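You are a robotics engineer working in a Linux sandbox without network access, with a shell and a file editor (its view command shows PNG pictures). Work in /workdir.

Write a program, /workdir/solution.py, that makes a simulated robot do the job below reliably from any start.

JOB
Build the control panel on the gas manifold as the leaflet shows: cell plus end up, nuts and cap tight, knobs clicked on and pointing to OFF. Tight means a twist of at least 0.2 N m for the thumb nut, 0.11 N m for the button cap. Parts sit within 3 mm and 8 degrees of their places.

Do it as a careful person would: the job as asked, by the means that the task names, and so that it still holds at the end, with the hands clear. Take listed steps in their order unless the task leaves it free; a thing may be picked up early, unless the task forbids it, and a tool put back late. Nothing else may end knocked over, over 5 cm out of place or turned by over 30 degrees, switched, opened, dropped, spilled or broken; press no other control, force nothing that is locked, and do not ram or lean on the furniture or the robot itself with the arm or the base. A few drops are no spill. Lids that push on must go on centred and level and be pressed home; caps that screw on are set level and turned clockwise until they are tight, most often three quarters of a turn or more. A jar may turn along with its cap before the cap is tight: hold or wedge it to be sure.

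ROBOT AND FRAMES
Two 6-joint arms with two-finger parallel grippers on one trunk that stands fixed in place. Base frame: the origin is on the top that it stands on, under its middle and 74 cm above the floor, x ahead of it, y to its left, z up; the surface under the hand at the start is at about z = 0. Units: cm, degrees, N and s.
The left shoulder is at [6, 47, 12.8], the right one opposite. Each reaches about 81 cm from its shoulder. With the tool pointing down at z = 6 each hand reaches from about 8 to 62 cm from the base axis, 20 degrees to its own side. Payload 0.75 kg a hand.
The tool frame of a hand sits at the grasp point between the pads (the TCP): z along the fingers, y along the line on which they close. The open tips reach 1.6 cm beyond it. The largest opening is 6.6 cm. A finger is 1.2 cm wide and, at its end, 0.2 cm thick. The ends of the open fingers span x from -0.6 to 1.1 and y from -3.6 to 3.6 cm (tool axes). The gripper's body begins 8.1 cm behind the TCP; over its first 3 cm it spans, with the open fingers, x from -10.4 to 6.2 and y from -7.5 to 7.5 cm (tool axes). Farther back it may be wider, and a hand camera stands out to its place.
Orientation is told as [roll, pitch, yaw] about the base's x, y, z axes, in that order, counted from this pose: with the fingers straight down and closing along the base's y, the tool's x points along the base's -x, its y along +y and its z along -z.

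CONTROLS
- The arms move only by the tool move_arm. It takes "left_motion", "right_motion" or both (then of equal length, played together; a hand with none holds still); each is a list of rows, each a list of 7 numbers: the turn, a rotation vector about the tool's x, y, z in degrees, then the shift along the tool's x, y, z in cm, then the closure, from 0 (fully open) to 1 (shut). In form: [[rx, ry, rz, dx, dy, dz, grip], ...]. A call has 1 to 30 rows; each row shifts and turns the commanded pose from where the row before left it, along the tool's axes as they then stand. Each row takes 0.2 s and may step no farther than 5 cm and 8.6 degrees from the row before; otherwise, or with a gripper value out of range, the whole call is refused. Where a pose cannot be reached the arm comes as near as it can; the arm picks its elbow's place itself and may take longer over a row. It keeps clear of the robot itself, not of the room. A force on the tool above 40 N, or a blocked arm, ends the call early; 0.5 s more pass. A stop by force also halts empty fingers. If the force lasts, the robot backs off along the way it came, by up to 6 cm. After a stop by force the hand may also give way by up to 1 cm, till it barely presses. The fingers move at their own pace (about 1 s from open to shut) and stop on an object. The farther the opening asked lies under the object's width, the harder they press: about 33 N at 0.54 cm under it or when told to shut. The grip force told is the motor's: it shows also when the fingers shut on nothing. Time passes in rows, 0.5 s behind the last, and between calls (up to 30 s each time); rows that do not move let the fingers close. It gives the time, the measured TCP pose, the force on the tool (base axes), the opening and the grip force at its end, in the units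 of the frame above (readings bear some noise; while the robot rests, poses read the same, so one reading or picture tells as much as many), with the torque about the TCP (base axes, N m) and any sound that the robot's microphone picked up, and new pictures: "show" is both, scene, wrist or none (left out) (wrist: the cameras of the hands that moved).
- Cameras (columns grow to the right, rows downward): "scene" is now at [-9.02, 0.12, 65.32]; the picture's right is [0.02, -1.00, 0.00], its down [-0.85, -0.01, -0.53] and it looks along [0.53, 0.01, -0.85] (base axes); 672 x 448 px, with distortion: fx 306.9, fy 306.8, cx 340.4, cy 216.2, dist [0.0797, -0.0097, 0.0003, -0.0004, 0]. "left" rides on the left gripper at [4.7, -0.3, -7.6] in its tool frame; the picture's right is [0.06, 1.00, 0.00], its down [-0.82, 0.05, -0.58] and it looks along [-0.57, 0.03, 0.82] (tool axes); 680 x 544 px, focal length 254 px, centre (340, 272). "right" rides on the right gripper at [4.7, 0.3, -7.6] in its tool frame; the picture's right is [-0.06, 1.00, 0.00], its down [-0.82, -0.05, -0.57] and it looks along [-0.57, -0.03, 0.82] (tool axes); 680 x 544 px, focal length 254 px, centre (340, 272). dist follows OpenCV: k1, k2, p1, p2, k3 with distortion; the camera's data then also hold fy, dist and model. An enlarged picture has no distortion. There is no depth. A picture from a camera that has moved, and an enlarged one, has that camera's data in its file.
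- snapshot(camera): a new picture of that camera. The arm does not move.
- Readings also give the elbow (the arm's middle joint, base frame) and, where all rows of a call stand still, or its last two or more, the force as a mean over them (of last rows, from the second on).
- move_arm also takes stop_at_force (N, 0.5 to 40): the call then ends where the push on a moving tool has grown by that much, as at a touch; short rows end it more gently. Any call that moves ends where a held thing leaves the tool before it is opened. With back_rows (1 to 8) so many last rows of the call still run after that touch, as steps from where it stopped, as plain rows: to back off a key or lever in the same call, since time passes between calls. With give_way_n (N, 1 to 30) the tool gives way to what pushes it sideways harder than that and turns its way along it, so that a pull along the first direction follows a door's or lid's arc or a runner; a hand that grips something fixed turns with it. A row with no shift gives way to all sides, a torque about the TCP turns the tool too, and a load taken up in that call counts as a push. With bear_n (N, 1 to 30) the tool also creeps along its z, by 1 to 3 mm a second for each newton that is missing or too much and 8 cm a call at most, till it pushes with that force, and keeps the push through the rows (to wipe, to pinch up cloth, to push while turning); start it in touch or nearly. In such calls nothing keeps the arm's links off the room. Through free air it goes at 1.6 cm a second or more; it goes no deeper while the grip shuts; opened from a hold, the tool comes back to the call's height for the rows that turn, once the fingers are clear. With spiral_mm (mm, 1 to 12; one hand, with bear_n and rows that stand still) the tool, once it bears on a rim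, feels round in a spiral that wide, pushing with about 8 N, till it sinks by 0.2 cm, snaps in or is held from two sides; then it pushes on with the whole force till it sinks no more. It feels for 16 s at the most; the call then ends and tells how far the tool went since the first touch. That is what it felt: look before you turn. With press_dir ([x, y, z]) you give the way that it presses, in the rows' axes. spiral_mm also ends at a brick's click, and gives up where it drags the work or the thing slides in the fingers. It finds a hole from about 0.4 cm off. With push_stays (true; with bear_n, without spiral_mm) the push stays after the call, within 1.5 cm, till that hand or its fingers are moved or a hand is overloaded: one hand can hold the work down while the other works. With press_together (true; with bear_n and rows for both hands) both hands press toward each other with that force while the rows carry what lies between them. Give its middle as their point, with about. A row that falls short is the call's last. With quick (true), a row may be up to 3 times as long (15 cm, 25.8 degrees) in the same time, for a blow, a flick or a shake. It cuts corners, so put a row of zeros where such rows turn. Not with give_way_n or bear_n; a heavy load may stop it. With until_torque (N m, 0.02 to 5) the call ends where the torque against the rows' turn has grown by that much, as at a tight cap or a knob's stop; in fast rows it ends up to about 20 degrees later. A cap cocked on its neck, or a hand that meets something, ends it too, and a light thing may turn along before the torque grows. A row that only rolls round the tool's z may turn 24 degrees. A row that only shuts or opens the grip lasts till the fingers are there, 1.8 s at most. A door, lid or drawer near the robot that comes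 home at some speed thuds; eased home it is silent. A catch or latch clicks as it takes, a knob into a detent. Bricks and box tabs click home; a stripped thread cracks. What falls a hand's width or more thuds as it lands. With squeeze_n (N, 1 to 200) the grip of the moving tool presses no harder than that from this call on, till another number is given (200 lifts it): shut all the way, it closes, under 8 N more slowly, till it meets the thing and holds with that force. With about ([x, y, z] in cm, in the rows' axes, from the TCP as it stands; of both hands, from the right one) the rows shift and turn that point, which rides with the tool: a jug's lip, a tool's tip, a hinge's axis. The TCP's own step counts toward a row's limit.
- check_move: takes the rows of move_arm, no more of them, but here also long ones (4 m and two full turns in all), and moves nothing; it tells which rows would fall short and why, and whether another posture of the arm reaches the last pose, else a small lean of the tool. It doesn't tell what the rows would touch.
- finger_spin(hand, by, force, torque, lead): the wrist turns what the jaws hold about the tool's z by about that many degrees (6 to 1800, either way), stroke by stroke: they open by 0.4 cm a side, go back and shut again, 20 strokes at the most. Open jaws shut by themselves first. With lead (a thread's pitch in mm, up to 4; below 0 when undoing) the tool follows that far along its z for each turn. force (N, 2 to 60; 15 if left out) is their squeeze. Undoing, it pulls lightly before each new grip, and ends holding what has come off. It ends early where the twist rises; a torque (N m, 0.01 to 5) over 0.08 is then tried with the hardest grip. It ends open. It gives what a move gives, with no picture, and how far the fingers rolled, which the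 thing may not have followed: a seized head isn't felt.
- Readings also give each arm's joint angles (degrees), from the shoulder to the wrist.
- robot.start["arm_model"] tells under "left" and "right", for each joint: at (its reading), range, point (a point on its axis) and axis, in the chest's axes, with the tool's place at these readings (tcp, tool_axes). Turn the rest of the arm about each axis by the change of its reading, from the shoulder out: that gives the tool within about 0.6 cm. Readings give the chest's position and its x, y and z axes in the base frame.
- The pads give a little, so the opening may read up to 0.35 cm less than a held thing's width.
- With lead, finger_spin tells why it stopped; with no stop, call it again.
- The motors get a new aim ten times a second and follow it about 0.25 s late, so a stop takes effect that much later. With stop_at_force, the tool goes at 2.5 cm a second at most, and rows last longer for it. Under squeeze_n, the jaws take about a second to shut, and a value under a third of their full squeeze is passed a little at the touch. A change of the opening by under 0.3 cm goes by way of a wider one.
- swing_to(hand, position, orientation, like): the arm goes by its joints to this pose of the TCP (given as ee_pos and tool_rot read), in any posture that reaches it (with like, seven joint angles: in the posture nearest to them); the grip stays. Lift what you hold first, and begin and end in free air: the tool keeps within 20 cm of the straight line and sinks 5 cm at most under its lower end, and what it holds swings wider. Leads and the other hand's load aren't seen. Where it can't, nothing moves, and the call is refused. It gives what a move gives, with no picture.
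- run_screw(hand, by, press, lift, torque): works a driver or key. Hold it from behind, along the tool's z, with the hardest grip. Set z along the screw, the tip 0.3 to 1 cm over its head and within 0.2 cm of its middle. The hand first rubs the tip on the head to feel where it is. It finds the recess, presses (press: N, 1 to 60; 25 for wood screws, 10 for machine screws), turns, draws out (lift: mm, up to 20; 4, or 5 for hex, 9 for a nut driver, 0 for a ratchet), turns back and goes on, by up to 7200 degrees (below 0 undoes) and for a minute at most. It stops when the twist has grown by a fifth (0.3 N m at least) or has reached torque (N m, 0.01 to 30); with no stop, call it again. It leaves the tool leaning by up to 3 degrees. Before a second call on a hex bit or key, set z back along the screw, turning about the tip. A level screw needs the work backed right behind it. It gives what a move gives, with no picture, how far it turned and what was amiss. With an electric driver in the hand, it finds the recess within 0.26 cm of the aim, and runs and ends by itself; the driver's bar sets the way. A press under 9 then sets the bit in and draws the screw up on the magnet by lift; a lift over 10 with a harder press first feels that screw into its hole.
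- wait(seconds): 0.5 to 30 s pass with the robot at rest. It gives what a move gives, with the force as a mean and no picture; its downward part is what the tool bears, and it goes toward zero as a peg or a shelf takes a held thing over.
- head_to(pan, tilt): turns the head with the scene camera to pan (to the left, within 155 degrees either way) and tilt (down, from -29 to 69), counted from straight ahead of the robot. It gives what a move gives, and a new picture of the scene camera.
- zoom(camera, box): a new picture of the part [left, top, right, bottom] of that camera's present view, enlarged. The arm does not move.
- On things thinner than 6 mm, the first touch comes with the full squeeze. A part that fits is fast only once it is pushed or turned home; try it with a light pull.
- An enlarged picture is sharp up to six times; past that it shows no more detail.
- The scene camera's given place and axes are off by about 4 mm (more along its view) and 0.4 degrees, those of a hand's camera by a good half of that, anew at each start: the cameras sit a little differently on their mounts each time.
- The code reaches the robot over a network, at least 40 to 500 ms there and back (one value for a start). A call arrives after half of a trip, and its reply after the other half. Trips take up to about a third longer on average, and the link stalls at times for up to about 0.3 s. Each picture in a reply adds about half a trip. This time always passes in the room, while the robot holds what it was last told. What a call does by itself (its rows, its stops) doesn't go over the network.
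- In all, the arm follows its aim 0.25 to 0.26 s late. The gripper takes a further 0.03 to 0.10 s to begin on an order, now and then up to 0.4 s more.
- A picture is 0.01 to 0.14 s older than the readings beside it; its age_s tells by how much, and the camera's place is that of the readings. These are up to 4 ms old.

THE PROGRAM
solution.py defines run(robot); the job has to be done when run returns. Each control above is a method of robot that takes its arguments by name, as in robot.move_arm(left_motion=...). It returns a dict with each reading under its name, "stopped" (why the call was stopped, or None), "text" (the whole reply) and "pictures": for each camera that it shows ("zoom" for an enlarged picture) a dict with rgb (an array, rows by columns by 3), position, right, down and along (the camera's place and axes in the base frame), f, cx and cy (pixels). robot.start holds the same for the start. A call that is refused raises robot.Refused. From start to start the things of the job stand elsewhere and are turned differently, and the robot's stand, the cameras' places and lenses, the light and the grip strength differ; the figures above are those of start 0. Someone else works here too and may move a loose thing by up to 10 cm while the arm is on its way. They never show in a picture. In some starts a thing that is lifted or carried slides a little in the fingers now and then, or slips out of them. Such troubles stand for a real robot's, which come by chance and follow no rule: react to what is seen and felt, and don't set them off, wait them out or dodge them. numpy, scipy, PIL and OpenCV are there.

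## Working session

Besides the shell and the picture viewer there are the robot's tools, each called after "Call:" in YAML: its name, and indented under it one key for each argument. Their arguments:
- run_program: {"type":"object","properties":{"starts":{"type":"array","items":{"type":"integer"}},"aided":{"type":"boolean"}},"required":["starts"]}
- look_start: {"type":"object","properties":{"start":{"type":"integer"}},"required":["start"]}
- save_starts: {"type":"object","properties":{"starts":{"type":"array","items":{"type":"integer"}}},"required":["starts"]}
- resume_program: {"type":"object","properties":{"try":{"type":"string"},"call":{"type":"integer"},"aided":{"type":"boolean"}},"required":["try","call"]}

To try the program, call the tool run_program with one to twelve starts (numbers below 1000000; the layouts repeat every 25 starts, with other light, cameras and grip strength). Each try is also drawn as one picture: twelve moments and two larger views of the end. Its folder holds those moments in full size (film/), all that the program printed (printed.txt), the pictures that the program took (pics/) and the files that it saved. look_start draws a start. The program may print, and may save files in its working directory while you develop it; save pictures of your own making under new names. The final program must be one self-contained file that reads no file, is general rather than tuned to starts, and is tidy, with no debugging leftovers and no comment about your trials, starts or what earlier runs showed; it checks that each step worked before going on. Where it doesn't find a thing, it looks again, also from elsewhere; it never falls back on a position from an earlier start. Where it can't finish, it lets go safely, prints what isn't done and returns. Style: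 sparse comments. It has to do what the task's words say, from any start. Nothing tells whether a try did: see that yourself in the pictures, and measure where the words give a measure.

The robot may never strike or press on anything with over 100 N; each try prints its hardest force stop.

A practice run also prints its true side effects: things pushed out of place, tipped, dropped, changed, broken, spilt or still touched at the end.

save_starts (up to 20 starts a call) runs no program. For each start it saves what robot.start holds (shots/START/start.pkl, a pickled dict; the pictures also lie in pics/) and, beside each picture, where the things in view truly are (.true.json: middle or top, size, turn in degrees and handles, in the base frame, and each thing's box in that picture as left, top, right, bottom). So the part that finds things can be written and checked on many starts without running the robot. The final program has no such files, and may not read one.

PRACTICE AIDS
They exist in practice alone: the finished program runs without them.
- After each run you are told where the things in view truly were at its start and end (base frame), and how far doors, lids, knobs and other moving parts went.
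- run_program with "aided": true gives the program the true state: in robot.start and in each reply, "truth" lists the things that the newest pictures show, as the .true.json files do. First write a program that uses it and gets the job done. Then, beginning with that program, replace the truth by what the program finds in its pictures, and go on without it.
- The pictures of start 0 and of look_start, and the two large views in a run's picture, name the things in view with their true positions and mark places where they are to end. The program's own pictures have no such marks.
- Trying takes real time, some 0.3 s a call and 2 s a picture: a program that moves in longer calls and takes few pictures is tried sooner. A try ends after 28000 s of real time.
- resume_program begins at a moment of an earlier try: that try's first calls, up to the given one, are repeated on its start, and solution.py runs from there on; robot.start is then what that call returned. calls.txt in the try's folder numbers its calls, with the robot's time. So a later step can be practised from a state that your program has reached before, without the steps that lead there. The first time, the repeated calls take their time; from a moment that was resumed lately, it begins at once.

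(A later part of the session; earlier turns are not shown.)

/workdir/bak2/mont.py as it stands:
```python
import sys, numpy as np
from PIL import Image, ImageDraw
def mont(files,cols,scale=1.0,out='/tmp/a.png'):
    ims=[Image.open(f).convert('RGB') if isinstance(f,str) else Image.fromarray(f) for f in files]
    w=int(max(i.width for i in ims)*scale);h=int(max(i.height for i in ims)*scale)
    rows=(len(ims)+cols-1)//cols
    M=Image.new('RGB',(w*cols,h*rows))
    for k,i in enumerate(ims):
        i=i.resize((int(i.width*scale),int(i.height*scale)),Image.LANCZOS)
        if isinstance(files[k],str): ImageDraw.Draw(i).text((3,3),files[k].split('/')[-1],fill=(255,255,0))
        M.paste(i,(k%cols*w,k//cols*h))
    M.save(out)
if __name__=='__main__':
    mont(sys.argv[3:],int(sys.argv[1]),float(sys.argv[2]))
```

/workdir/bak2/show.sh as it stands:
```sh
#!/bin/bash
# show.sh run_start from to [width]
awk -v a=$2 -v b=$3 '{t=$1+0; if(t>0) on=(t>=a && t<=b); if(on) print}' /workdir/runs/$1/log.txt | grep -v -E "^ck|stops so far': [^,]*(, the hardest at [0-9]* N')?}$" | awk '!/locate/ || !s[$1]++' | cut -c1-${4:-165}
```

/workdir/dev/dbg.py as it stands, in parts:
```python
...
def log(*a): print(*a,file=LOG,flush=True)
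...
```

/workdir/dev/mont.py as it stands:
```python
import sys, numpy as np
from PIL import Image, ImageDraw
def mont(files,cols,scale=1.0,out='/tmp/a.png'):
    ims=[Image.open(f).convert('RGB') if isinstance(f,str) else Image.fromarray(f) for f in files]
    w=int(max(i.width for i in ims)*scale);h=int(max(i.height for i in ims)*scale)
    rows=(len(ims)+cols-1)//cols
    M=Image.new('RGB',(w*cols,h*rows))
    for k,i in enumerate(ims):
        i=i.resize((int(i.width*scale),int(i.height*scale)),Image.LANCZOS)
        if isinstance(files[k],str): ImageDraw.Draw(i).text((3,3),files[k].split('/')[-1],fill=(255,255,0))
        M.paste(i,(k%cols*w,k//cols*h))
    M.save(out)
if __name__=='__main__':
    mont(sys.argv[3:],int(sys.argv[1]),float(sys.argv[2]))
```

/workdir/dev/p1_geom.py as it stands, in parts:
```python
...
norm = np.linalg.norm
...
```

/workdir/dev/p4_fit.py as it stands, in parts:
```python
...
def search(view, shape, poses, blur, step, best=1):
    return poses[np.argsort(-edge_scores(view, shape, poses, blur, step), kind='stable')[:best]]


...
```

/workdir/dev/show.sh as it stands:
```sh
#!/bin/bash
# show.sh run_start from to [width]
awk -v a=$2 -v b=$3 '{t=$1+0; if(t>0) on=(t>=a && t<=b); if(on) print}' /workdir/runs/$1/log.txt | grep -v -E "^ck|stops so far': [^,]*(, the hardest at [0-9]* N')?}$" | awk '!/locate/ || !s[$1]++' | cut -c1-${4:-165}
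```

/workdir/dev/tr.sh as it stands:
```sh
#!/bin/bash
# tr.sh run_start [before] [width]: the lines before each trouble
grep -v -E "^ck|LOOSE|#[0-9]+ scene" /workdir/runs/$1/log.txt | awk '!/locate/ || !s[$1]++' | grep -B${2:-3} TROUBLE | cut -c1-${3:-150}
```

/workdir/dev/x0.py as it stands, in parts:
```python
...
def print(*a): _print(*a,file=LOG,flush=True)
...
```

```bash
cd /workdir/dev; ./show.sh 023_start9 375 720 170 | grep -E "PLAN|TROUB|lowered|LOOSE" | cut -c1-170 | head -24; echo; ./show.sh 023_start6 1095 1440 150 | grep -v LOOSE; python3 mont.py 4 0.5 ../runs/023_start6/n1{45,46,47,49,50,58,59,67}.jpg
```

```text
 376.3     lowered [ 0.17  0.05 -0.22  1.74 -1.51  0.61] [-7.  -6.7 13.2] 8
 381.2     PLAN fascia right [14.55 -5.98  0.9 ] 1.0 -> None cost 0.3 width 6.0 lean 0
 398.0     TROUBLE there is no free way
 408.3     lowered [ 0.11  0.14 -0.02  0.4  -0.17 -0.13] [ 0.3 -2.2  9.9] 4
   LOOSE [('fascia', 15, -6, 1.6), ('nut', 28, -11, 2.0), ('nut', 29, -2, 1.9), ('knob', 37, 25, 1.8), ('cap', 43, -42, 1.8), ('knob', 47, 8, 1.8), ('knob', 43, 43, 1.8),
 421.0     PLAN fascia right [14.66 -5.8   0.9 ] 1.0 -> None cost 0.5 width 6.0 lean 0
 447.8     TROUBLE there is no free way
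 456.2     lowered [-0.02 -0.03 -0.02 -0.16 -0.12  0.12] [ 0.2 -1.2  7.1] 2
   LOOSE [('fascia', 15, -6, 1.6), ('nut', 28, -11, 1.9), ('nut', 29, -2, 1.9), ('cap', 43, -42, 1.9), ('knob', 37, 25, 1.8), ('knob', 47, 8, 1.8), ('knob', 43, 43, 1.8),
 468.5     PLAN fascia left [14.66 -5.82  0.9 ] 1.0 -> None cost 0.7 width 6.0 lean 0
 500.4     TROUBLE there is no free way
 509.1     lowered [-0.17 -0.07  0.02  0.08  0.29 -0.47] [ 0.3 -4.  10.3] 2
   LOOSE [('fascia', 14, -6, 1.6), ('nut', 28, -11, 1.9), ('nut', 29, -2, 1.9), ('knob', 37, 25, 1.8), ('cap', 43, -42, 1.8), ('knob', 47, 8, 1.8), ('knob', 43, 43, 1.8),
 522.0     PLAN fascia left [14.43 -5.85  0.9 ] 1.0 -> None cost 0.9 width 6.0 lean 7
 554.6     TROUBLE there is no free way
 568.0     lowered [ 0.1  -0.03 -0.02 -0.13 -0.1  -0.11] [-0.6  3.3  7.7] 4
   LOOSE [('fascia', 15, -6, 1.6), ('nut', 28, -11, 2.0), ('nut', 29, -2, 1.9), ('cap', 43, -42, 1.8), ('knob', 37, 25, 1.8), ('knob', 47, 8, 1.8), ('knob', 43, 43, 1.8),
 581.3     PLAN fascia left [14.53 -5.81  0.9 ] 1.0 -> None cost 0.6 width 6.0 lean 0
 607.0     TROUBLE there is no free way
 614.7     lowered [-0.02  0.    0.05  0.37  0.6  -0.18] [-0.1 -4.1 12.5] 1
   LOOSE [('fascia', 14, -6, 1.6), ('nut', 28, -11, 1.9), ('nut', 29, -2, 1.9), ('cap', 43, -42, 1.8), ('knob', 37, 25, 1.8), ('knob', 47, 8, 1.8), ('knob', 43, 43, 1.8),
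 627.5     PLAN fascia left [14.44 -5.9   0.9 ] 1.0 -> None cost 1.4 width 6.0 lean 8
 696.5     lowered [ 0.05 -0.13 -0.   -1.88 -0.   -0.66] [-1.8  4.1 15.6] 19
 708.0     PLAN thumb nut right [ 28.14 -10.67   0.85] 1.0 -> None cost 0.1 width 2.5 lean 0

1096.6 #140 look knob 1.63 [-0.04  0.   -0.   -0.    0.    0.11]
1104.9     grip [ 0.   -0.01 -0.06] 3.46 26.0 [0.2 0.3 0.1]
1106.5 #141 hand 0.92 [ 0.07  0.01 -0.09 -0.13 -2.43 -0.24] 3.46
1113.2 #142 hand 0.92 [-0.02  0.01  0.03  0.16  0.15  0.47] 3.45
1113.2 #143 site 0.75 [ 0.02  0.01  0.14 -0.04  0.03  0.05]
1118.1 #144 hand 0.89 [ 0.01 -0.   -0.    0.07  0.25  0.07] 3.45
1118.1     hover [-0.03  0.29 -0.65  0.15 -0.3  -0.09] [ 2.5 -4.1  0.5]
       call 733 move_arm {} {'heard': 'snap'}
1132.0     lowered [ 0.03 -0.03 -0.03 -0.39 -0.41  0.03] [-0.6 -0.6 15.4] 9
1132.0     inserted knob [ 0.03 -0.03 -0.03 -0.39 -0.41  0.03] ['snap']
1132.0 #145 hand 0.82 [ 0.04 -0.02 -0.06  0.43  0.89  0.67] 3.45
       call 736 move_arm {} {'heard': 'pop'}
1133.4     relaxed 0.03 [ 0.05 -0.15  0.65 -0.77  0.41 -0.61] [-1.   2.5 -2. ]
1137.6 #146 site 0.75 [ 0.05  0.06  0.11 -0.05 -0.28  0.03]
1137.6 #147 fitted knob 0.23 [-0.06 -0.01  0.09 -0.6  -1.23  0.27]
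1142.9 #148 site 0.73 [ 0.05 -0.05  0.01 -0.23  0.01 -0.07]
1142.9 #149 fitted knob 0.31 [-0.05  0.25  0.84  0.6  -0.79  0.59]
1148.3 #150 site 0.68 [0.05 0.02 0.17 0.03 0.07 0.26]
1148.3 #151 fitted knob 0.25 [-0.12 -0.12  0.66  0.2   0.23 78.87]
1148.3     TROUBLE the knob is not in its place
1157.0 #152 scene
1157.0     PLAN knob left [46.52 49.53  1.3 ] 1.0 -> None cost 0.3 width 3.5 lean 0
1170.6 #153 look knob 1.7 [-0.25 -0.15 -0.08  0.    0.    1.12]
1174.6 #154 look knob 1.64 [ 0.03 -0.02  0.02  0.    0.   -0.41]
1179.9     grip [ 0.07  0.03 -0.14] 3.45 26.0 [-0.7 -0.8  2. ]
1181.5 #155 hand 0.87 [ 0.08  0.01 -0.06 -0.08 -2.28  2.46] 3.45
1190.3 #156 hand 0.87 [ 0.02  0.    0.06  0.01  2.15 -2.47] 3.45
1190.3 #157 site 0.55 [ 0.01 -0.01  0.16  0.07 -0.05  0.03]
1195.5 #158 hand 0.82 [ 0.01 -0.    0.    0.08  0.27 -0.09] 3.45
1195.5     hover [-0.2   0.3  -1.93  1.1   0.79  0.03] [ 1.2 -2.8  7.4]
1202.6     lowered [ 0.34  0.19  1.8  -0.42  0.23  0.3 ] [-6.7 16.  20.1] 0
1202.6 #159 hand 0.67 [ -0.83   0.    -1.74   0.05 -44.84  -0.42] 3.33
       call 776 move_arm {'bear_n': 12, 'spiral_mm': 3} {'stopped': 'stopped in row 2 (left hand): it sank and bears again, or is held from two sides;
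1216.6     lowered [  0.45  -0.33   2.86 -39.93 -21.99   0.78] [-2.8  6.4 12.7] 6
1225.4     lowered [  0.61  -0.15   2.21 -40.68 -22.92   0.81] [-5.8  9.9 21.8] 8
1225.4     inserted knob [  0.61  -0.15   2.21 -40.68 -22.92   0.81] []
1225.4 #160 hand 0.85 [ 0.36 -0.   -0.63  4.13 -9.68 -5.58] 3.34
1229.0     relaxed 2.83 [  0.45   0.15   3.09 -50.39 -26.34   7.75] [ 1.1  0.1 -1.3]
1231.5     TROUBLE there is no free way
1241.8 #161 hand 0.91 [ 0.01  0.01  0.    0.98  0.25 -1.1 ] 3.34
       call 799 move_arm {} {'stopped': 'stopped in row 5 (left hand): the force on the tool passed its limit at 40 N (the readings are from after the
1245.3     TROUBLE setting down stopped in row 5 (left hand): the force on the tool passed its limit at 40 N (the readings are from after the stop); t
       call 800 move_arm {'stop_at_force': 10} {'stopped': "stopped in row 4 (left hand): the force on the tool changed by as much as was asked; the c
1257.3 #162 scene
1257.3     PLAN knob left [48.55 49.39  1.3 ] 1.0 -> None cost 0.2 width 3.5 lean 0
1270.2 #163 look knob 1.69 [-0.19 -0.18 -0.08  0.    0.    0.73]
1274.0 #164 look knob 1.61 [ 0.02  0.02 -0.    0.   -0.   -0.28]
1278.8     grip [ 0.03  0.   -0.06] 3.46 25.5 [ 0.2 -1.3  2.9]
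1280.4 #165 hand 0.86 [ 0.07  0.03 -0.03 -0.08 -0.07  0.87] 3.46
1291.5 #166 hand 0.88 [ 0.01  0.01 -0.02 -0.26 -0.1   0.14] 3.46
1291.5 #167 site 0.38 [-0.06  0.01  0.18 -0.11  0.03  0.12]
1291.5     TROUBLE the manifold does not look as it should
1298.6 #168 hand 0.87 [-0.02 -0.    0.06 -1.19  1.09 -0.88] 3.46
1303.5     lowered [ 0.11 -0.03  0.17 -0.16  0.07 -0.14] [-0.4  1.8  9.4] 3
1307.7 #169 look knob 1.66 [ 0.03 -0.01  0.21  0.   -0.   -0.9 ]
1317.2 #170 scene
1317.2     PLAN knob right [21.84 -0.02  1.3 ] 1.0 -> None cost 0.1 width 3.5 lean 0
1330.5 #171 look knob 1.77 [ 0.03  0.21 -0.16  0.    0.    0.49]
1334.2 #172 look knob 1.65 [ 0.02 -0.03 -0.03  0.   -0.    0.12]
1337.8     grip [-0.03 -0.05 -0.1 ] 3.45 26.1 [-0.4  0.8  8.7]
1339.3 #173 hand 0.93 [-0.06 -0.01 -0.06  0.3  -2.3  -1.7 ] 3.45
1344.1 #174 hand 0.92 [-0.   -0.    0.03  0.16  0.85  0.86] 3.45
1344.1 #175 site 0.58 [-0.07  0.22 -0.06  0.11 -0.01  0.01]
1348.9 #176 hand 0.92 [0.   0.   0.   0.   0.29 0.16] 3.45
1348.9     hover [ 0.14  0.02  0.02  0.19 -0.33  0.09] [3.6 6.  0.6]
       call 870 move_arm {} {'heard': 'snap'}
1367.2     lowered [ 0.14  0.01 -0.18  0.72 -0.51 -0.37] [-0.1 -2.7 14. ] 14
1367.2     inserted knob [ 0.14  0.01 -0.18  0.72 -0.51 -0.37] ['snap']
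1367.2 #177 hand 0.91 [ 0.15 -0.07 -0.11  1.51  3.58  0.1 ] 3.45
1368.7     relaxed -0.07 [ 0.06 -0.13 -0.06 -2.31  1.77 -0.38] [-0.9 -3.5 -4.4]
1372.8 #178 site 0.79 [-0.04  0.19 -0.22  0.04 -0.37 -0.06]
1372.8 #179 fitted knob 0.87 [-0.01 -0.17  0.21 -1.92 -0.54 -0.38]
1380.0     PLAN button cap left [44.72  2.59  1.17] 1.0 -> (array([21.9, -0.1,  0. ]), np.float64(1.0)) cost 5.7 width 3.15 lean 8
1385.1 #180 look button cap 1.74 [ 0.19 -0.05  0.09 -0.   -0.    0.  ]
1389.6 #181 look button cap 1.78 [-0.06 -0.02 -0.02  0.   -0.    0.  ]
1393.4     grip [ 0.01  0.02 -0.03] 3.07 25.8 [-0.7  2.1  4.9]
1395.0 #182 hand 0.97 [-0.04  0.01  0.06  0.06 -0.64 -0.05] 3.07
1400.9 #183 hand 0.94 [ 0.    0.    0.01 -0.02  0.23  0.01] 3.07
1406.0     lowered [ 0.01 -0.06  0.19 -0.12 -0.16  0.02] [-0.1  0.5  6.4] 3
1410.1 #184 look button cap 1.79 [-0.02  0.06  0.2  -0.   -0.    0.  ]
1410.1     PLAN knob left [41.12  4.38  1.79] -0.1 -> (array([24.5, 21.9,  0. ]), np.float64(1.0)) cost 9.8 width 3.5 lean 51
1416.5 #185 look knob 0.51 [-2.02 -1.11  0.08  0.   -0.    0.36]
1416.5     TROUBLE the knob is not where it was
1427.4 #186 scene
```

View /tmp/a.png

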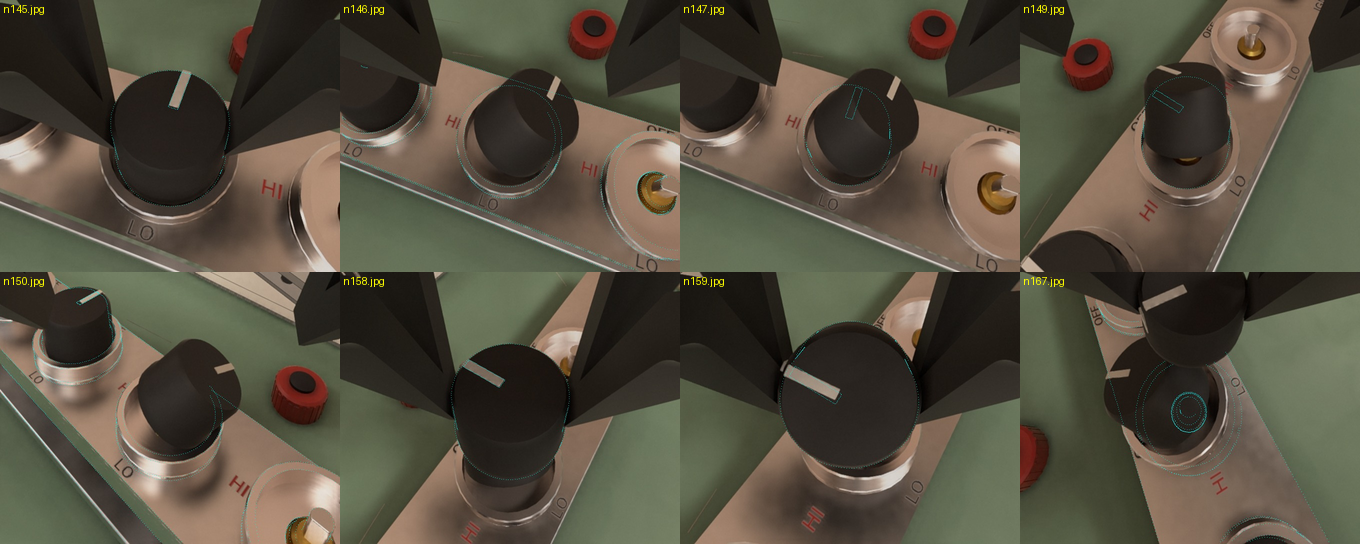

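```bash
cd /workdir/dev; grep -A1 "#152 scene" -B1 ../runs/023_start6/log.txt | head -1 | cut -c1-250; cat > t21.py <<'E'
import re,sys,numpy as np
np.set_printoptions(precision=2,suppress=True,linewidth=200)
import glob
def vec(s): return np.array([float(x) for x in s.split()])
allr=[]
for d in sorted(glob.glob('../runs/%s_start*'%sys.argv[1])):
    H={'left':[],'right':[]}; R={'left':[],'right':[]}
    for l in open(d+'/log.txt'):
        if ' PLAN ' in l: side='left' if ' left ' in l else 'right'; kind=l.split()[2]
        m=re.search(r'hover \[(.*?)\]',l)
        if m: H[side].append(vec(m[1])[:3])
        m=re.search(r'relaxed (\S+) \[(.*?)\] \[(.*?)\]',l)
        if m: R[side].append(vec(m[2])[2]-float(m[1])); allr.append((kind,float(m[1]),vec(m[2])[2],vec(m[3])[2]))
    print(d[-7:],*[ '%s hover z %s xy %.2f rise %s'%(s[0],np.percentile(np.array(H[s])[:,2],[0,50,100]),np.median(np.linalg.norm(np.array(H[s])[:,:2],axis=1)),np.percentile(R[s],[0,50,100])) for s in H if H[s] and R[s]])
for k in sorted({r[0] for r in allr}):
    a=np.array([r[1:] for r in allr if r[0]==k]); print(k,len(a),'pressed',np.percentile(a[:,0],[0,10,50,90,100]),'rise',np.percentile(a[:,1]-a[:,0],[0,10,50,90,100]),'fz',np.percentile(a[:,2],[0,50,100]))
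E
python3 t21.py 023; grep -c pop ../runs/023*/log.txt | grep -v ":0"; for s in 12 13 18; do echo == $s; ./tr.sh 023_start$s 4 140; done
```

```text
   LOOSE [('cap', 45, 3, 1.9), ('knob', 47, 50, 1.8), ('knob', 41, 5, 1.4), ('cell', 12, -7, 1.2)]
_start1 l hover z [-0.07  0.11  0.32] xy 0.09 rise [-0.01  0.    0.42] r hover z [-0.16  0.12  0.26] xy 0.10 rise [0.02 0.03 0.04]
start12 l hover z [-0.7  -0.15  0.27] xy 0.18 rise [0.01 0.15 0.55] r hover z [-0.45 -0.1   0.42] xy 0.14 rise [0.   0.05 0.34]
start13 l hover z [-0.25 -0.03  0.41] xy 0.07 rise [-0.01  0.    0.02] r hover z [-0.18  0.04  0.44] xy 0.11 rise [-0.08  0.01  0.03]
start14 l hover z [-0.56 -0.2   0.09] xy 0.08 rise [0.   0.09 0.49] r hover z [-0.11  0.03  0.15] xy 0.19 rise [-0.01  0.    0.01]
start15 l hover z [-0.28 -0.05  0.09] xy 0.10 rise [-0.07  0.02  0.18] r hover z [-0.16  0.06  0.25] xy 0.11 rise [0.01 0.03 0.34]
start16 l hover z [0.08 0.08 0.08] xy 0.10 rise [0.06 0.06 0.06] r hover z [0.06 0.07 0.07] xy 0.13 rise [0.03 0.1  0.18]
start17 l hover z [-0.32  0.07  0.48] xy 0.17 rise [-0.01  0.    0.03] r hover z [-0.19 -0.02  0.54] xy 0.23 rise [-0.22  0.    0.22]
start18 l hover z [-0.26  0.01  0.34] xy 0.10 rise [0.01 0.03 0.71] r hover z [-0.2  -0.13  0.25] xy 0.17 rise [-0.02  0.05  0.12]
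start19 l hover z [-0.41  0.01  0.65] xy 0.06 rise [0.   0.01 0.16] r hover z [-0.28  0.04  0.37] xy 0.09 rise [0.02 0.08 0.33]
_start6 l hover z [-1.93 -0.14  0.48] xy 0.13 rise [-0.01  0.1   0.62] r hover z [-0.05  0.01  0.12] xy 0.17 rise [-0.05  0.01  0.09]
_start7 l hover z [-0.49 -0.17  0.12] xy 0.10 rise [0.   0.02 0.18] r hover z [-0.08  0.11  0.48] xy 0.13 rise [-0.02  0.03  0.46]
_start9 l hover z [-0.68 -0.04  1.13] xy 0.16 rise [0.01 0.04 0.44] r hover z [-0.2   0.03  0.23] xy 0.15 rise [-0.02  0.    0.11]
button 10 pressed [0.11 0.16 0.25 0.6  0.65] rise [-0.02 -0.01  0.02  0.17  0.34] fz [-3.5  -0.35  6.  ]
cell 17 pressed [0.22 0.88 1.05 4.5  4.51] rise [-0.22 -0.06  0.01  0.17  0.42] fz [-3.9 -0.4  3.1]
dial 47 pressed [-0.24 -0.09 -0.05  0.01  0.28] rise [-0.07  0.    0.02  0.28  0.71] fz [-2.3 -0.6  6. ]
fascia 11 pressed [-0.12 -0.09 -0.04  0.06  0.07] rise [-0.01  0.    0.03  0.12  0.44] fz [-5.3 -4.1  6.3]
knob 48 pressed [-0.23 -0.1  -0.01  0.1   2.83] rise [-0.01  0.    0.02  0.3   0.62] fz [-10.2   -2.05   7.9 ]
thumb 23 pressed [0.41 0.46 0.63 0.75 0.89] rise [0.   0.   0.01 0.1  0.13] fz [-8.9 -1.1  5.2]
valve 47 pressed [-0.24 -0.21 -0.09  0.03  0.09] rise [-0.01  0.    0.02  0.18  0.46] fz [-4.6 -1.5  6.3]
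../runs/023_start12/log.txt:4
../runs/023_start14/log.txt:3
../runs/023_start15/log.txt:1
../runs/023_start18/log.txt:2
../runs/023_start19/log.txt:1
../runs/023_start6/log.txt:3
../runs/023_start7/log.txt:1
../runs/023_start9/log.txt:1
== 12
 685.8 #077 look dial ring 1.63 [-0.01 -0.    0.01  0.   -0.   -0.  ]
 694.8     grip [ 0.05  0.03 -0.11] 4.67 20.9 [-1.6 -1.   4.6]
 696.2 #078 hand 0.97 [ 0.03  0.02 -0.02 -0.16  0.32 -0.43] 4.67
       call 454 move_arm {} {'stopped': 'stopped in row 10 (left hand): the held thing left the tool; the commanded pose is now the measured
 699.0     TROUBLE stopped in row 10 (left hand): the held thing left the tool; the commanded pose is now the measured one
--
 848.9 #105 hand 0.79 [ 0.04  0.   -0.06 -0.03  0.91 -0.26] 4.7
 854.7 #106 hand 0.79 [ 0.08 -0.   -0.14 -0.07 -2.74 -0.64] 4.7
 861.4     lowered [ 0.03 -0.12  0.06 -0.47  0.05 -0.02] [0.1 0.4 6.5] 5
 865.3 #107 look dial ring 0.32 [ 0.18  0.78 -1.33 69.27 69.3  69.3 ]
 865.3     TROUBLE the dial ring did not stay where it was put
--
 933.1 #119 site 0.68 [ 0.1  -0.05 -0.14  0.13  0.33 -0.  ]
 933.1 #120 fitted dial ring 0.25 [ 0.06 -0.02  0.53  0.22 -0.1  -0.  ]
 937.3 #121 site 0.62 [ 0.05  0.05 -0.13 -0.06  0.31  0.01]
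 937.3 #122 fitted dial ring 0.27 [ 0.07  0.14  0.4   0.06  0.57 -0.  ]
 937.3     TROUBLE the dial ring is not in its place
--
1122.3 #150 site 0.76 [ 0.06  0.01 -0.13  0.01  0.13 -0.02]
1122.3 #151 fitted dial ring 0.29 [ 0.02 -0.06 -0.02  0.17  0.45  0.  ]
1126.7 #152 site 0.56 [ 0.07  0.   -0.13 -0.04  0.28 -0.01]
1126.7 #153 fitted dial ring 0.32 [-0.1  -0.02  0.49  0.42 -0.29 -0.  ]
1126.7     TROUBLE the dial ring is not in its place
--
1214.3 #161 look dial ring 1.51 [ 0.06 -0.09 -0.21  0.    0.   -2.45]
1218.4 #162 look dial ring 1.54 [-0.02 -0.04 -0.02  0.    0.   -4.  ]
1226.8     grip [ 0.    0.24 -0.05] 4.7 20.9 [1.9 2.3 0.4]
1228.3 #163 hand 0.8 [ 0.06 -0.02 -0.33  4.84  5.82 -3.  ] 4.7
1228.3     TROUBLE the dial ring has slid in the hand
--
1545.0 #213 site 0.61 [ 0.04  0.05 -0.04  0.03 -0.16 -0.03]
1545.0 #214 fitted knob 0.14 [ 0.1  -0.04 -0.07  0.47  0.54  3.32]
1549.5 #215 site 0.6 [ 0.07  0.   -0.12  0.04  0.34  0.13]
1549.5 #216 fitted knob 0.26 [-0.15  0.    0.65 -0.41  0.89  3.04]
1549.5     TROUBLE the knob is not in its place
1557.5     PLAN knob left [40.6  -2.63  1.79] -0.1 -> (array([ 24.7, -12.3,   0. ]), np.float64(1.0)) cost 11.0 width 3.5 lean 51
1571.2 #218 look knob 0.36 [ -1.87   0.75   0.05  -0.     0.   -58.54]
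1571.2     TROUBLE the knob is not where it was
== 13
 462.6     inserted thumb nut [-0.93  0.82  0.87 -0.42 -0.35 -2.43] []
 462.6 #063 hand 1.0 [-0.02 -0.   -0.02 -0.02 -1.02  0.01] 2.3
 464.2     relaxed 0.89 [-1.21  0.9   0.92 -0.46  1.03 -2.31] [-0.2  0.3 -1.9]
 468.8     stroke 0 150 0.0 False [-1.08  0.99  1.96] 2.3
 480.1     TROUBLE the thumb nut does not get tight
--
 671.2 #073 site 0.89 [-0.1   0.   -0.16 -0.13 -0.47 -0.06]
 671.2 #074 fitted thumb nut 0.99 [-0.01 -0.2   0.33  0.1   0.24  0.  ]
 671.2     PLAN thumb nut right [ 42.75 -26.36   0.85] 1.0 -> (array([21.9, -0.1,  0. ]), np.float64(1.0)) cost 6.7 width 2.5 lean 0
 678.6 #075 look thumb nut 0.64 [  0.13   1.38   1.27  72.75  66.98 -72.75]
 678.6     TROUBLE the thumb nut is not where it was
--
1208.4 #141 site 0.76 [-0.02  0.1  -0.21 -0.04  0.02 -0.18]
1208.4 #142 fitted dial ring 0.92 [ 0.11  0.04 -0.11  0.47 -0.09 -0.  ]
1214.6     PLAN knob left [53.86 20.13  1.3 ] 1.0 -> None cost 0.3 width 3.5 lean 8
1219.6 #143 look knob -0.15 [  1.91  -2.65   1.88 -69.88  80.72  82.2 ]
1219.6     TROUBLE the knob is not where it was
== 18
1023.1 #102 look dial ring 1.71 [-0.01 -0.05  0.01  0.   -0.   -0.  ]
1031.7     grip [ 0.    0.06 -0.12] 4.66 32.9 [-0.1 -0.3  3.6]
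1033.4 #103 hand 0.96 [-0.01  0.01  0.02 -0.21 -0.08 -0.  ] 4.66
       call 571 move_arm {} {'stopped': 'stopped in row 16 (left hand): the held thing left the tool; the commanded pose is now the measured
1038.1     TROUBLE stopped in row 16 (left hand): the held thing left the tool; the commanded pose is now the measured one
--
1174.1 #125 site 0.74 [ 0.07  0.03  0.04  0.1  -0.56 -0.06]
1174.1 #126 fitted dial ring 0.35 [ 0.04  0.02  0.84 -0.41 -0.33  0.  ]
1178.8 #127 site 0.86 [ 0.04  0.12  0.04 -0.07 -0.36 -0.14]
1178.8 #128 fitted dial ring 0.3 [ 0.02  0.01  0.51 -0.65  0.15 -0.  ]
1178.8     TROUBLE the dial ring is not in its place
--
1261.1 #137 site 0.75 [-0.1   0.18 -0.17  0.12  0.11 -0.25]
1261.1 #138 fitted dial ring 0.87 [ 0.11  0.06 -0.08  0.11  0.06  0.  ]
1268.4     PLAN dial ring left [53.86 42.2   0.6 ] 1.0 -> None cost 1.5 width 4.8 lean 22
1272.1 #139 look dial ring 0.21 [  1.22   1.73   2.19  31.45  85.9  -30.88]
1272.1     TROUBLE the dial ring is not where it was
--
1553.1 #179 look knob 1.81 [-0.01  0.02  0.06  0.    0.    0.32]
1561.7     grip [ 0.08 -0.14  0.05] 3.4 33.0 [ 3.5 -1.5  0.9]
1563.5 #180 hand 0.94 [-0.27  0.02 -0.09  0.93  0.39  1.78] 3.4
       call 883 move_arm {} {'stopped': 'stopped in row 8 (left hand): the held thing left the tool; the commanded pose is now the measured 
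1566.6     TROUBLE stopped in row 8 (left hand): the held thing left the tool; the commanded pose is now the measured one
```

```bash
cd /workdir/dev; for s in 12 14 15 18 19 7 9; do grep -B2 -A1 pop ../runs/023_start$s/log.txt | grep -v -E "^--|hand" | cut -c1-110 | sed "s/^/$s /"; done | head -44; ./show.sh 023_start12 699 935 130 | grep -v -E "LOOSE|hand|site|scene"| head -40;  ./show.sh 023_start13 425 470 150 | grep -v -E "LOOSE"
```

```text
12 1374.3     inserted knob [ 0.05 -0.02 -0.1   0.26 -0.15 -0.1 ] ['snap']
12        call 867 move_arm {} {'heard': 'pop'}
12 1375.7     relaxed -0.08 [ 0.04 -0.04  0.19  1.38  0.86  0.07] [-1.4  1.6 -0.6]
12 1426.4     inserted knob [ 0.03 -0.02 -0.14  0.09  0.4   0.19] ['snap']
12        call 905 move_arm {} {'heard': 'pop'}
12 1429.5     relaxed -0.06 [ 0.12  0.07  0.34  1.55  1.15 -0.9 ] [-0.2  0.5 -1.3]
12 1476.5     inserted knob [-0.02  0.03 -0.09  0.96  0.54  0.09] ['snap']
12        call 943 move_arm {} {'heard': 'pop'}
12 1477.7     relaxed -0.01 [-0.07 -0.07  0.46 -0.3   2.17  0.16] [-3.   3.6 -2.1]
12 1528.8     inserted knob [-0.11 -0.01 -0.09 -0.63  0.2  -0.04] ['snap']
12        call 985 move_arm {} {'heard': 'pop'}
12 1530.1     relaxed -0.09 [ 0.03 -0.03  0.37  0.03 -0.23  0.33] [-3.3  3.8 -2.9]
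14 1165.3     inserted knob [-0.01  0.03 -0.1  -0.   -0.09 -0.02] ['snap']
14        call 650 move_arm {} {'heard': 'pop'}
14 1167.4     relaxed -0.09 [-0.09  0.12  0.11  1.06  0.57  0.17] [-1.6  1.6 -2.3]
14 1220.7     inserted knob [-0.02  0.03  0.01  0.39  0.33  0.22] ['snap']
14        call 685 move_arm {} {'heard': 'pop'}
14 1222.8     relaxed 0.02 [-0.04  0.02  0.3   0.41  0.17  0.29] [-0.8  0.3 -2.6]
14 1301.0     relaxed 0.07 [-0.09  0.15  0.11  0.73 -0.25  0.43] [-1.2  1.  -9.3]
14        call 734 move_arm {} {'heard': 'pop'}
14 1305.7 #147 site 0.71 [ 0.   -0.01  0.06 -0.04 -0.5  -0.03]
15  984.9     inserted knob [-0.05 -0.06 -0.15 -0.51 -0.39  0.  ] ['snap']
15        call 695 move_arm {} {'heard': 'pop'}
15  986.0     relaxed -0.1 [-0.13  0.1  -0.02  2.19  0.86  0.62] [-1.4  1.3  0.2]
18 1463.1     inserted knob [-0.09 -0.12 -0.01 -0.14 -0.19 -0.06] ['snap']
18        call 817 move_arm {} {'heard': 'pop'}
18 1465.1     relaxed -0.08 [-0.08 -0.07  0.14  0.15 -1.31 -0.95] [-3.3  3.5 -1. ]
18 1674.6     relaxed 0.14 [-0.21 -0.07  0.17  0.48 -1.32  0.12] [ 0.   0.4 -7.3]
18        call 951 move_arm {} {'heard': 'pop'}
18 1679.8 #190 site 0.9 [ 0.02 -0.03  0.07 -0.21  0.04 -0.16]
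19 1281.1     inserted knob [ 0.24 -0.16 -0.11 -1.27 -0.74 -0.45] ['snap']
19        call 838 move_arm {} {'heard': 'pop'}
19 1282.3     relaxed 0.03 [ 0.26  0.02  0.19  2.74 -0.76  1.15] [-0.5  0.3 -2.1]
7 1040.3     inserted knob [ 0.02 -0.02 -0.12 -0.49  0.05 -0.05] ['snap']
7        call 646 move_arm {} {'heard': 'pop'}
7 1041.9     relaxed 0.0 [ 0.07  0.13  0.18  1.2  -1.12  0.99] [ 1.7 -1.   0.2]
9 1239.4     inserted knob [ 0.09 -0.04  0.05  0.81 -0.3   1.16] ['snap']
9        call 847 move_arm {} {'heard': 'pop'}
9 1240.6     relaxed 0.15 [ 0.13 -0.06  0.42  0.18 -0.89  2.68] [-2.3  3.2 -2.6]
 731.6 #080 locate dial ring 1.4 [21.24 34.9   1.5 ] [-0.37  0.02 -0.93] 0.11
 731.6     PLAN dial ring left [43.45 38.37  0.6 ] 1.0 -> None cost 0.1 width 4.8 lean 0
 743.8 #083 look dial ring 1.59 [ 0.44  0.13 -0.1  -0.    0.    3.28]
 747.2 #084 look dial ring 1.67 [ 0.01 -0.01  0.02 -0.    0.    0.  ]
 751.9     grip [ 0.04 -0.03 -0.13] 4.67 21.1 [0.9 0.8 8. ]
 761.6     hover [-0.16  0.05  0.06 -0.19  0.19 -0.04] [-0.1  0.6  0.8]
 777.1     lowered [ 0.09 -0.02 -0.08 -0.17  0.02  0.21] [-0.4  1.4 12. ] 12
 777.1     inserted dial ring [ 0.1  -0.03 -0.09 -0.45 -0.02  0.2 ] []
 778.5     relaxed -0.08 [ 0.12  0.02 -0.06 -0.25  0.06  0.19] [-0.3  0.3 -0.7]
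 782.4 #092 fitted dial ring 0.79 [ 0.07 -0.01 -0.13 -0.42 -0.19 -0.  ]
 782.4     PLAN dial ring left [59.76 36.21  0.6 ] 1.0 -> None cost 0.1 width 4.8 lean 0
 789.7 #093 look dial ring 1.56 [ 0.75  0.2  -0.17 -0.    0.    2.96]
 793.4 #094 look dial ring 1.64 [ 0.01 -0.03  0.03 -0.    0.    0.  ]
 797.2     grip [-0.11 -0.02 -0.02] 4.54 21.6 [-5.1  1.1  0. ]
 811.3     hover [ 0.    0.15 -0.12 -0.14 -0.06 -0.16] [0.7 0.5 1.1]
 826.9     lowered [ 0.01 -0.04 -0.06  0.3  -0.38 -0.08] [ 0.  -0.2  6.3] 12
 826.9     inserted dial ring [ 0.01 -0.04 -0.06  0.26 -0.22 -0.08] []
 828.4     relaxed -0.06 [ 0.01 -0.04  0.01  0.21 -0.17 -0.07] [-2.   1.1 -1.3]
 832.2 #102 fitted dial ring 0.84 [-0.04 -0.12 -0.11 -0.1  -0.41  0.  ]
 832.2     PLAN dial ring left [21.24 34.9   1.5 ] -0.9 -> (array([ 24.3 , -11.3 ,   2.35]), np.float64(0.0)) cost 12.0 width 4.8 
 837.6 #103 look dial ring 1.09 [ 0.04 -0.03 -0.36  0.    0.    0.97]
 840.7 #104 look dial ring 1.16 [-0.02  0.02  0.02  0.    0.    0.09]
 847.5     grip [ 0.04 -0.01 -0.14] 4.7 20.8 [1.5 0.4 3.4]
 861.4     lowered [ 0.03 -0.12  0.06 -0.47  0.05 -0.02] [0.1 0.4 6.5] 5
 865.3 #107 look dial ring 0.32 [ 0.18  0.78 -1.33 69.27 69.3  69.3 ]
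 865.3     TROUBLE the dial ring did not stay where it was put
 875.0     PLAN dial ring right [24.35 -9.37  0.6 ] 1.0 -> None cost 0.2 width 4.8 lean 0
 887.8 #109 look dial ring 1.61 [-0.1   0.03 -0.3   0.    0.   -1.11]
 891.2 #110 look dial ring 1.6 [-0.04 -0.04  0.    0.    0.   -0.  ]
 897.9     grip [ 0.04  0.06 -0.11] 4.64 20.8 [ 2.2  2.3 -0.3]
 908.6     hover [-0.25 -0.11 -0.03 -0.06  0.36 -0.11] [4.8 5.5 1.9]
 924.1     lowered [-0.07  0.01 -0.15 -0.36  0.35  0.03] [ 1.1  2.  10.5] 12
 924.1     inserted dial ring [-0.07  0.01 -0.14  0.16 -0.08  0.03] []
 925.6     relaxed -0.14 [ 0.01  0.14  0.2   0.5  -0.26  0.02] [-2.3 -4.1 -0.9]
 929.8 #118 fitted dial ring 0.28 [ 0.12 -0.03  0.29 -0.43 -0.23 -0.  ]
 933.1 #120 fitted dial ring 0.25 [ 0.06 -0.02  0.53  0.22 -0.1  -0.  ]
 425.8 #058 hand 1.0 [-0.01  0.    0.11  0.22  2.75 -0.07] 2.3
 431.9 #059 hand 1.0 [ 0.    0.   -0.01 -0.06 -0.31  0.02] 2.3
 431.9 #060 site 0.78 [-0.07 -0.15  0.   -0.02 -0.1  -0.07]
 436.6 #061 hand 0.99 [ 0.    0.    0.   -0.07  0.17  0.02] 2.3
 436.6     hover [-0.07  0.09  0.04  0.01  0.41  0.06] [1.1 0.9 2.7]
 442.9     lowered [-0.01  0.16  1.35  0.65 -0.16 -0.11] [-0.5 -0.6 10.5] 4
 442.9 #062 hand 1.0 [-0.    0.    0.   -0.13 -0.02  0.04] 2.3
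       call 269 move_arm {'bear_n': 6, 'spiral_mm': 3} {'the right tool went since the first touch': [-0.85, 0.5, -0.46]}
 462.6     lowered [-0.93  0.82  0.87 -0.42 -0.35 -2.43] [ 0.  -0.7  6.1] 2
 462.6     inserted thumb nut [-0.93  0.82  0.87 -0.42 -0.35 -2.43] []
 462.6 #063 hand 1.0 [-0.02 -0.   -0.02 -0.02 -1.02  0.01] 2.3
 464.2     relaxed 0.89 [-1.21  0.9   0.92 -0.46  1.03 -2.31] [-0.2  0.3 -1.9]
 468.8     stroke 0 150 0.0 False [-1.08  0.99  1.96] 2.3
```

```bash
cd /workdir/dev; grep -c pop ../runs/020*/log.txt | grep -v ":0"; grep -h "inserted knob" ../runs/023*/log.txt | grep -v snap | cut -c1-100; for s in 1 6 7 9 12 13 14 15 17 18 19; do awk '/PLAN/{on=($3=="cell" && /None/)} on && /PLAN|hover|lowered|spiral|relaxed/' ../runs/023_start$s/log.txt | sed -E 's/ +/ /g; s/move_arm.*since the first touch/SPIRAL/; s/^ ?[0-9.]+ //' | cut -c1-95 | grep -v hover | tr '\n' '|' | sed -E 's/PLAN cell (l|r)[a-z]* \[[^]]*\] 1.0 -> None cost [0-9.]+ width 1.42/\1/g; s/relaxed [^|]*\|/\n   /g' | sed "1s/^/$s /"; echo; done | grep -v "^ *$"; python3 mont.py 4 0.5 ../runs/023_start12/n1{16,18,20,49}.jpg ../runs/023_start18/n124.jpg ../runs/023_start7/n1{67,68,69}.jpg
```

```text
../runs/020_start3/log.txt:1
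../runs/020_start9/log.txt:1
1438.3     inserted knob [ 1.24 -1.84  0.73  1.8  -4.33 -0.65] []
1225.4     inserted knob [  0.61  -0.15   2.21 -40.68 -22.92   0.81] []
1 l lean 22|lowered [ 0.13 -0.22 4.32 -1.26 -0.72 0.21] [ 1.8 -2.9 8.4] 7| call 757 SPIRAL': [0.12, -0.17, -0.37]}|lowered [ 0.38 -0.78 4.01 -2.49 -1.03 0.34] [ 0.5 -1.1 10.6] 3|
   lowered [-0.06 -0.11 1.72 0.62 0.32 0.12] [-1.6 -0.5 7.2] 13| call 791 SPIRAL': [-0.02, 0.05, -0.54]}|lowered [-0.07 -0.04 1.25 2.07 0.17 0.37] [-3.2 6.9 10.5] 12|
6 r lean 0|lowered [-0.13 -0.08 0.89 -0.75 0.19 -0.53] [-0.6 0.1 2.4] 16|
7 r lean 22|lowered [ 0.16 0.19 4.37 0.99 -0.04 0.42] [-1.5 -0.8 8.8] 5| call 760 SPIRAL': [-0.06, 0.04, -0.28]}|lowered [ 0.15 0.27 4.11 0.97 -0.4 2.39] [-1.9 -1.7 7.7] 0|
   lowered [ 0.16 0.18 4.37 -0.17 -0.03 -0. ] [-1.4 -0.1 10.8] 4| call 778 SPIRAL': [-0.19, -0.19, -0.29]}|lowered [-0.01 0.01 4.09 0.2 -0.68 0.53] [0.1 1.9 8.9] 0|
   lowered [ 0.13 0.02 4.39 -0.17 0.41 -0.26] [-0.5 -2.7 7.8] 4| call 796 SPIRAL': [-0.21, -0.07, -0.3]}|lowered [ 0.14 0.26 4.12 0.74 -0.8 0.79] [-0.5 -1. 7.3] 1|
   lowered [ 0.16 0.05 0.01 0.1 -0.2 -0.15] [-1.1 -1.6 11.5] 4|r lean 0|lowered [-0.03 0.02 1.11 0.02 0.75 0.02] [-1.1 -0.5 1.5] 17|
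9 r lean 0|lowered [-0.02 -0.02 1.07 0.05 0.5 0.21] [-1. -0.9 2.1] 18|
12 r lean 0|lowered [-0.11 -0.07 0.99 -0.14 0.4 0.22] [2.2 2.1 1.2] 18|
13 r lean 0|lowered [-0.04 -0. 0.99 -0.04 0.52 -0.13] [0.4 0.8 1.1] 16|
14 r lean 15|lowered [ 0.12 0.18 4.48 0.13 -0.34 0.04] [ 1.4 -0.5 9.8] 3| call 807 SPIRAL': [-0.24, -0.22, -0.35]}|lowered [-0.13 -0.07 4.12 -0.96 0.3 -0.23] [0.4 0.3 8.9] 0|
   lowered [ 0.1 0.1 4.5 -0.47 0.64 0.03] [-0.3 0.5 10.5] 4| call 823 SPIRAL': [0.2, -0.01, -0.31]}|lowered [ 0.32 0.1 4.21 -0.85 0.98 0.5 ] [-1.5 0.5 11.5] 0|
   lowered [ 0.07 0.05 4.45 -0.15 0.53 -0.14] [-0.2 -0.2 13.2] 4| call 839 SPIRAL': [-0.1, -0.08, -3.54]}|lowered [-0.09 -0.15 0.9 -1.53 1.31 -0.07] [-0.8 -0.4 6.3] 0|
15 r lean 0|lowered [-0.11 -0.02 0.92 -0.42 0.7 0.26] [ 0.1 -1. 1.4] 15|
17 r lean 0|lowered [-0.03 -0.08 0.92 0.15 -0. -0.08] [0.3 0.7 1.4] 17|
18 r lean 0|lowered [ 0.05 0.05 4.25 0.64 -0.11 0.06] [ 0.4 -0.2 11. ] 5| call 981 SPIRAL': [-0.05, -0.22, -4.11]}|lowered [ 0.03 -0.12 0.18 1.35 -0.48 0.27] [0.1 0.5 3.5] 0|
19 r lean 0|lowered [-0. -0. 0.92 -0.73 0.97 0.05] [-1.9 -2.6 5.3] 18|
```

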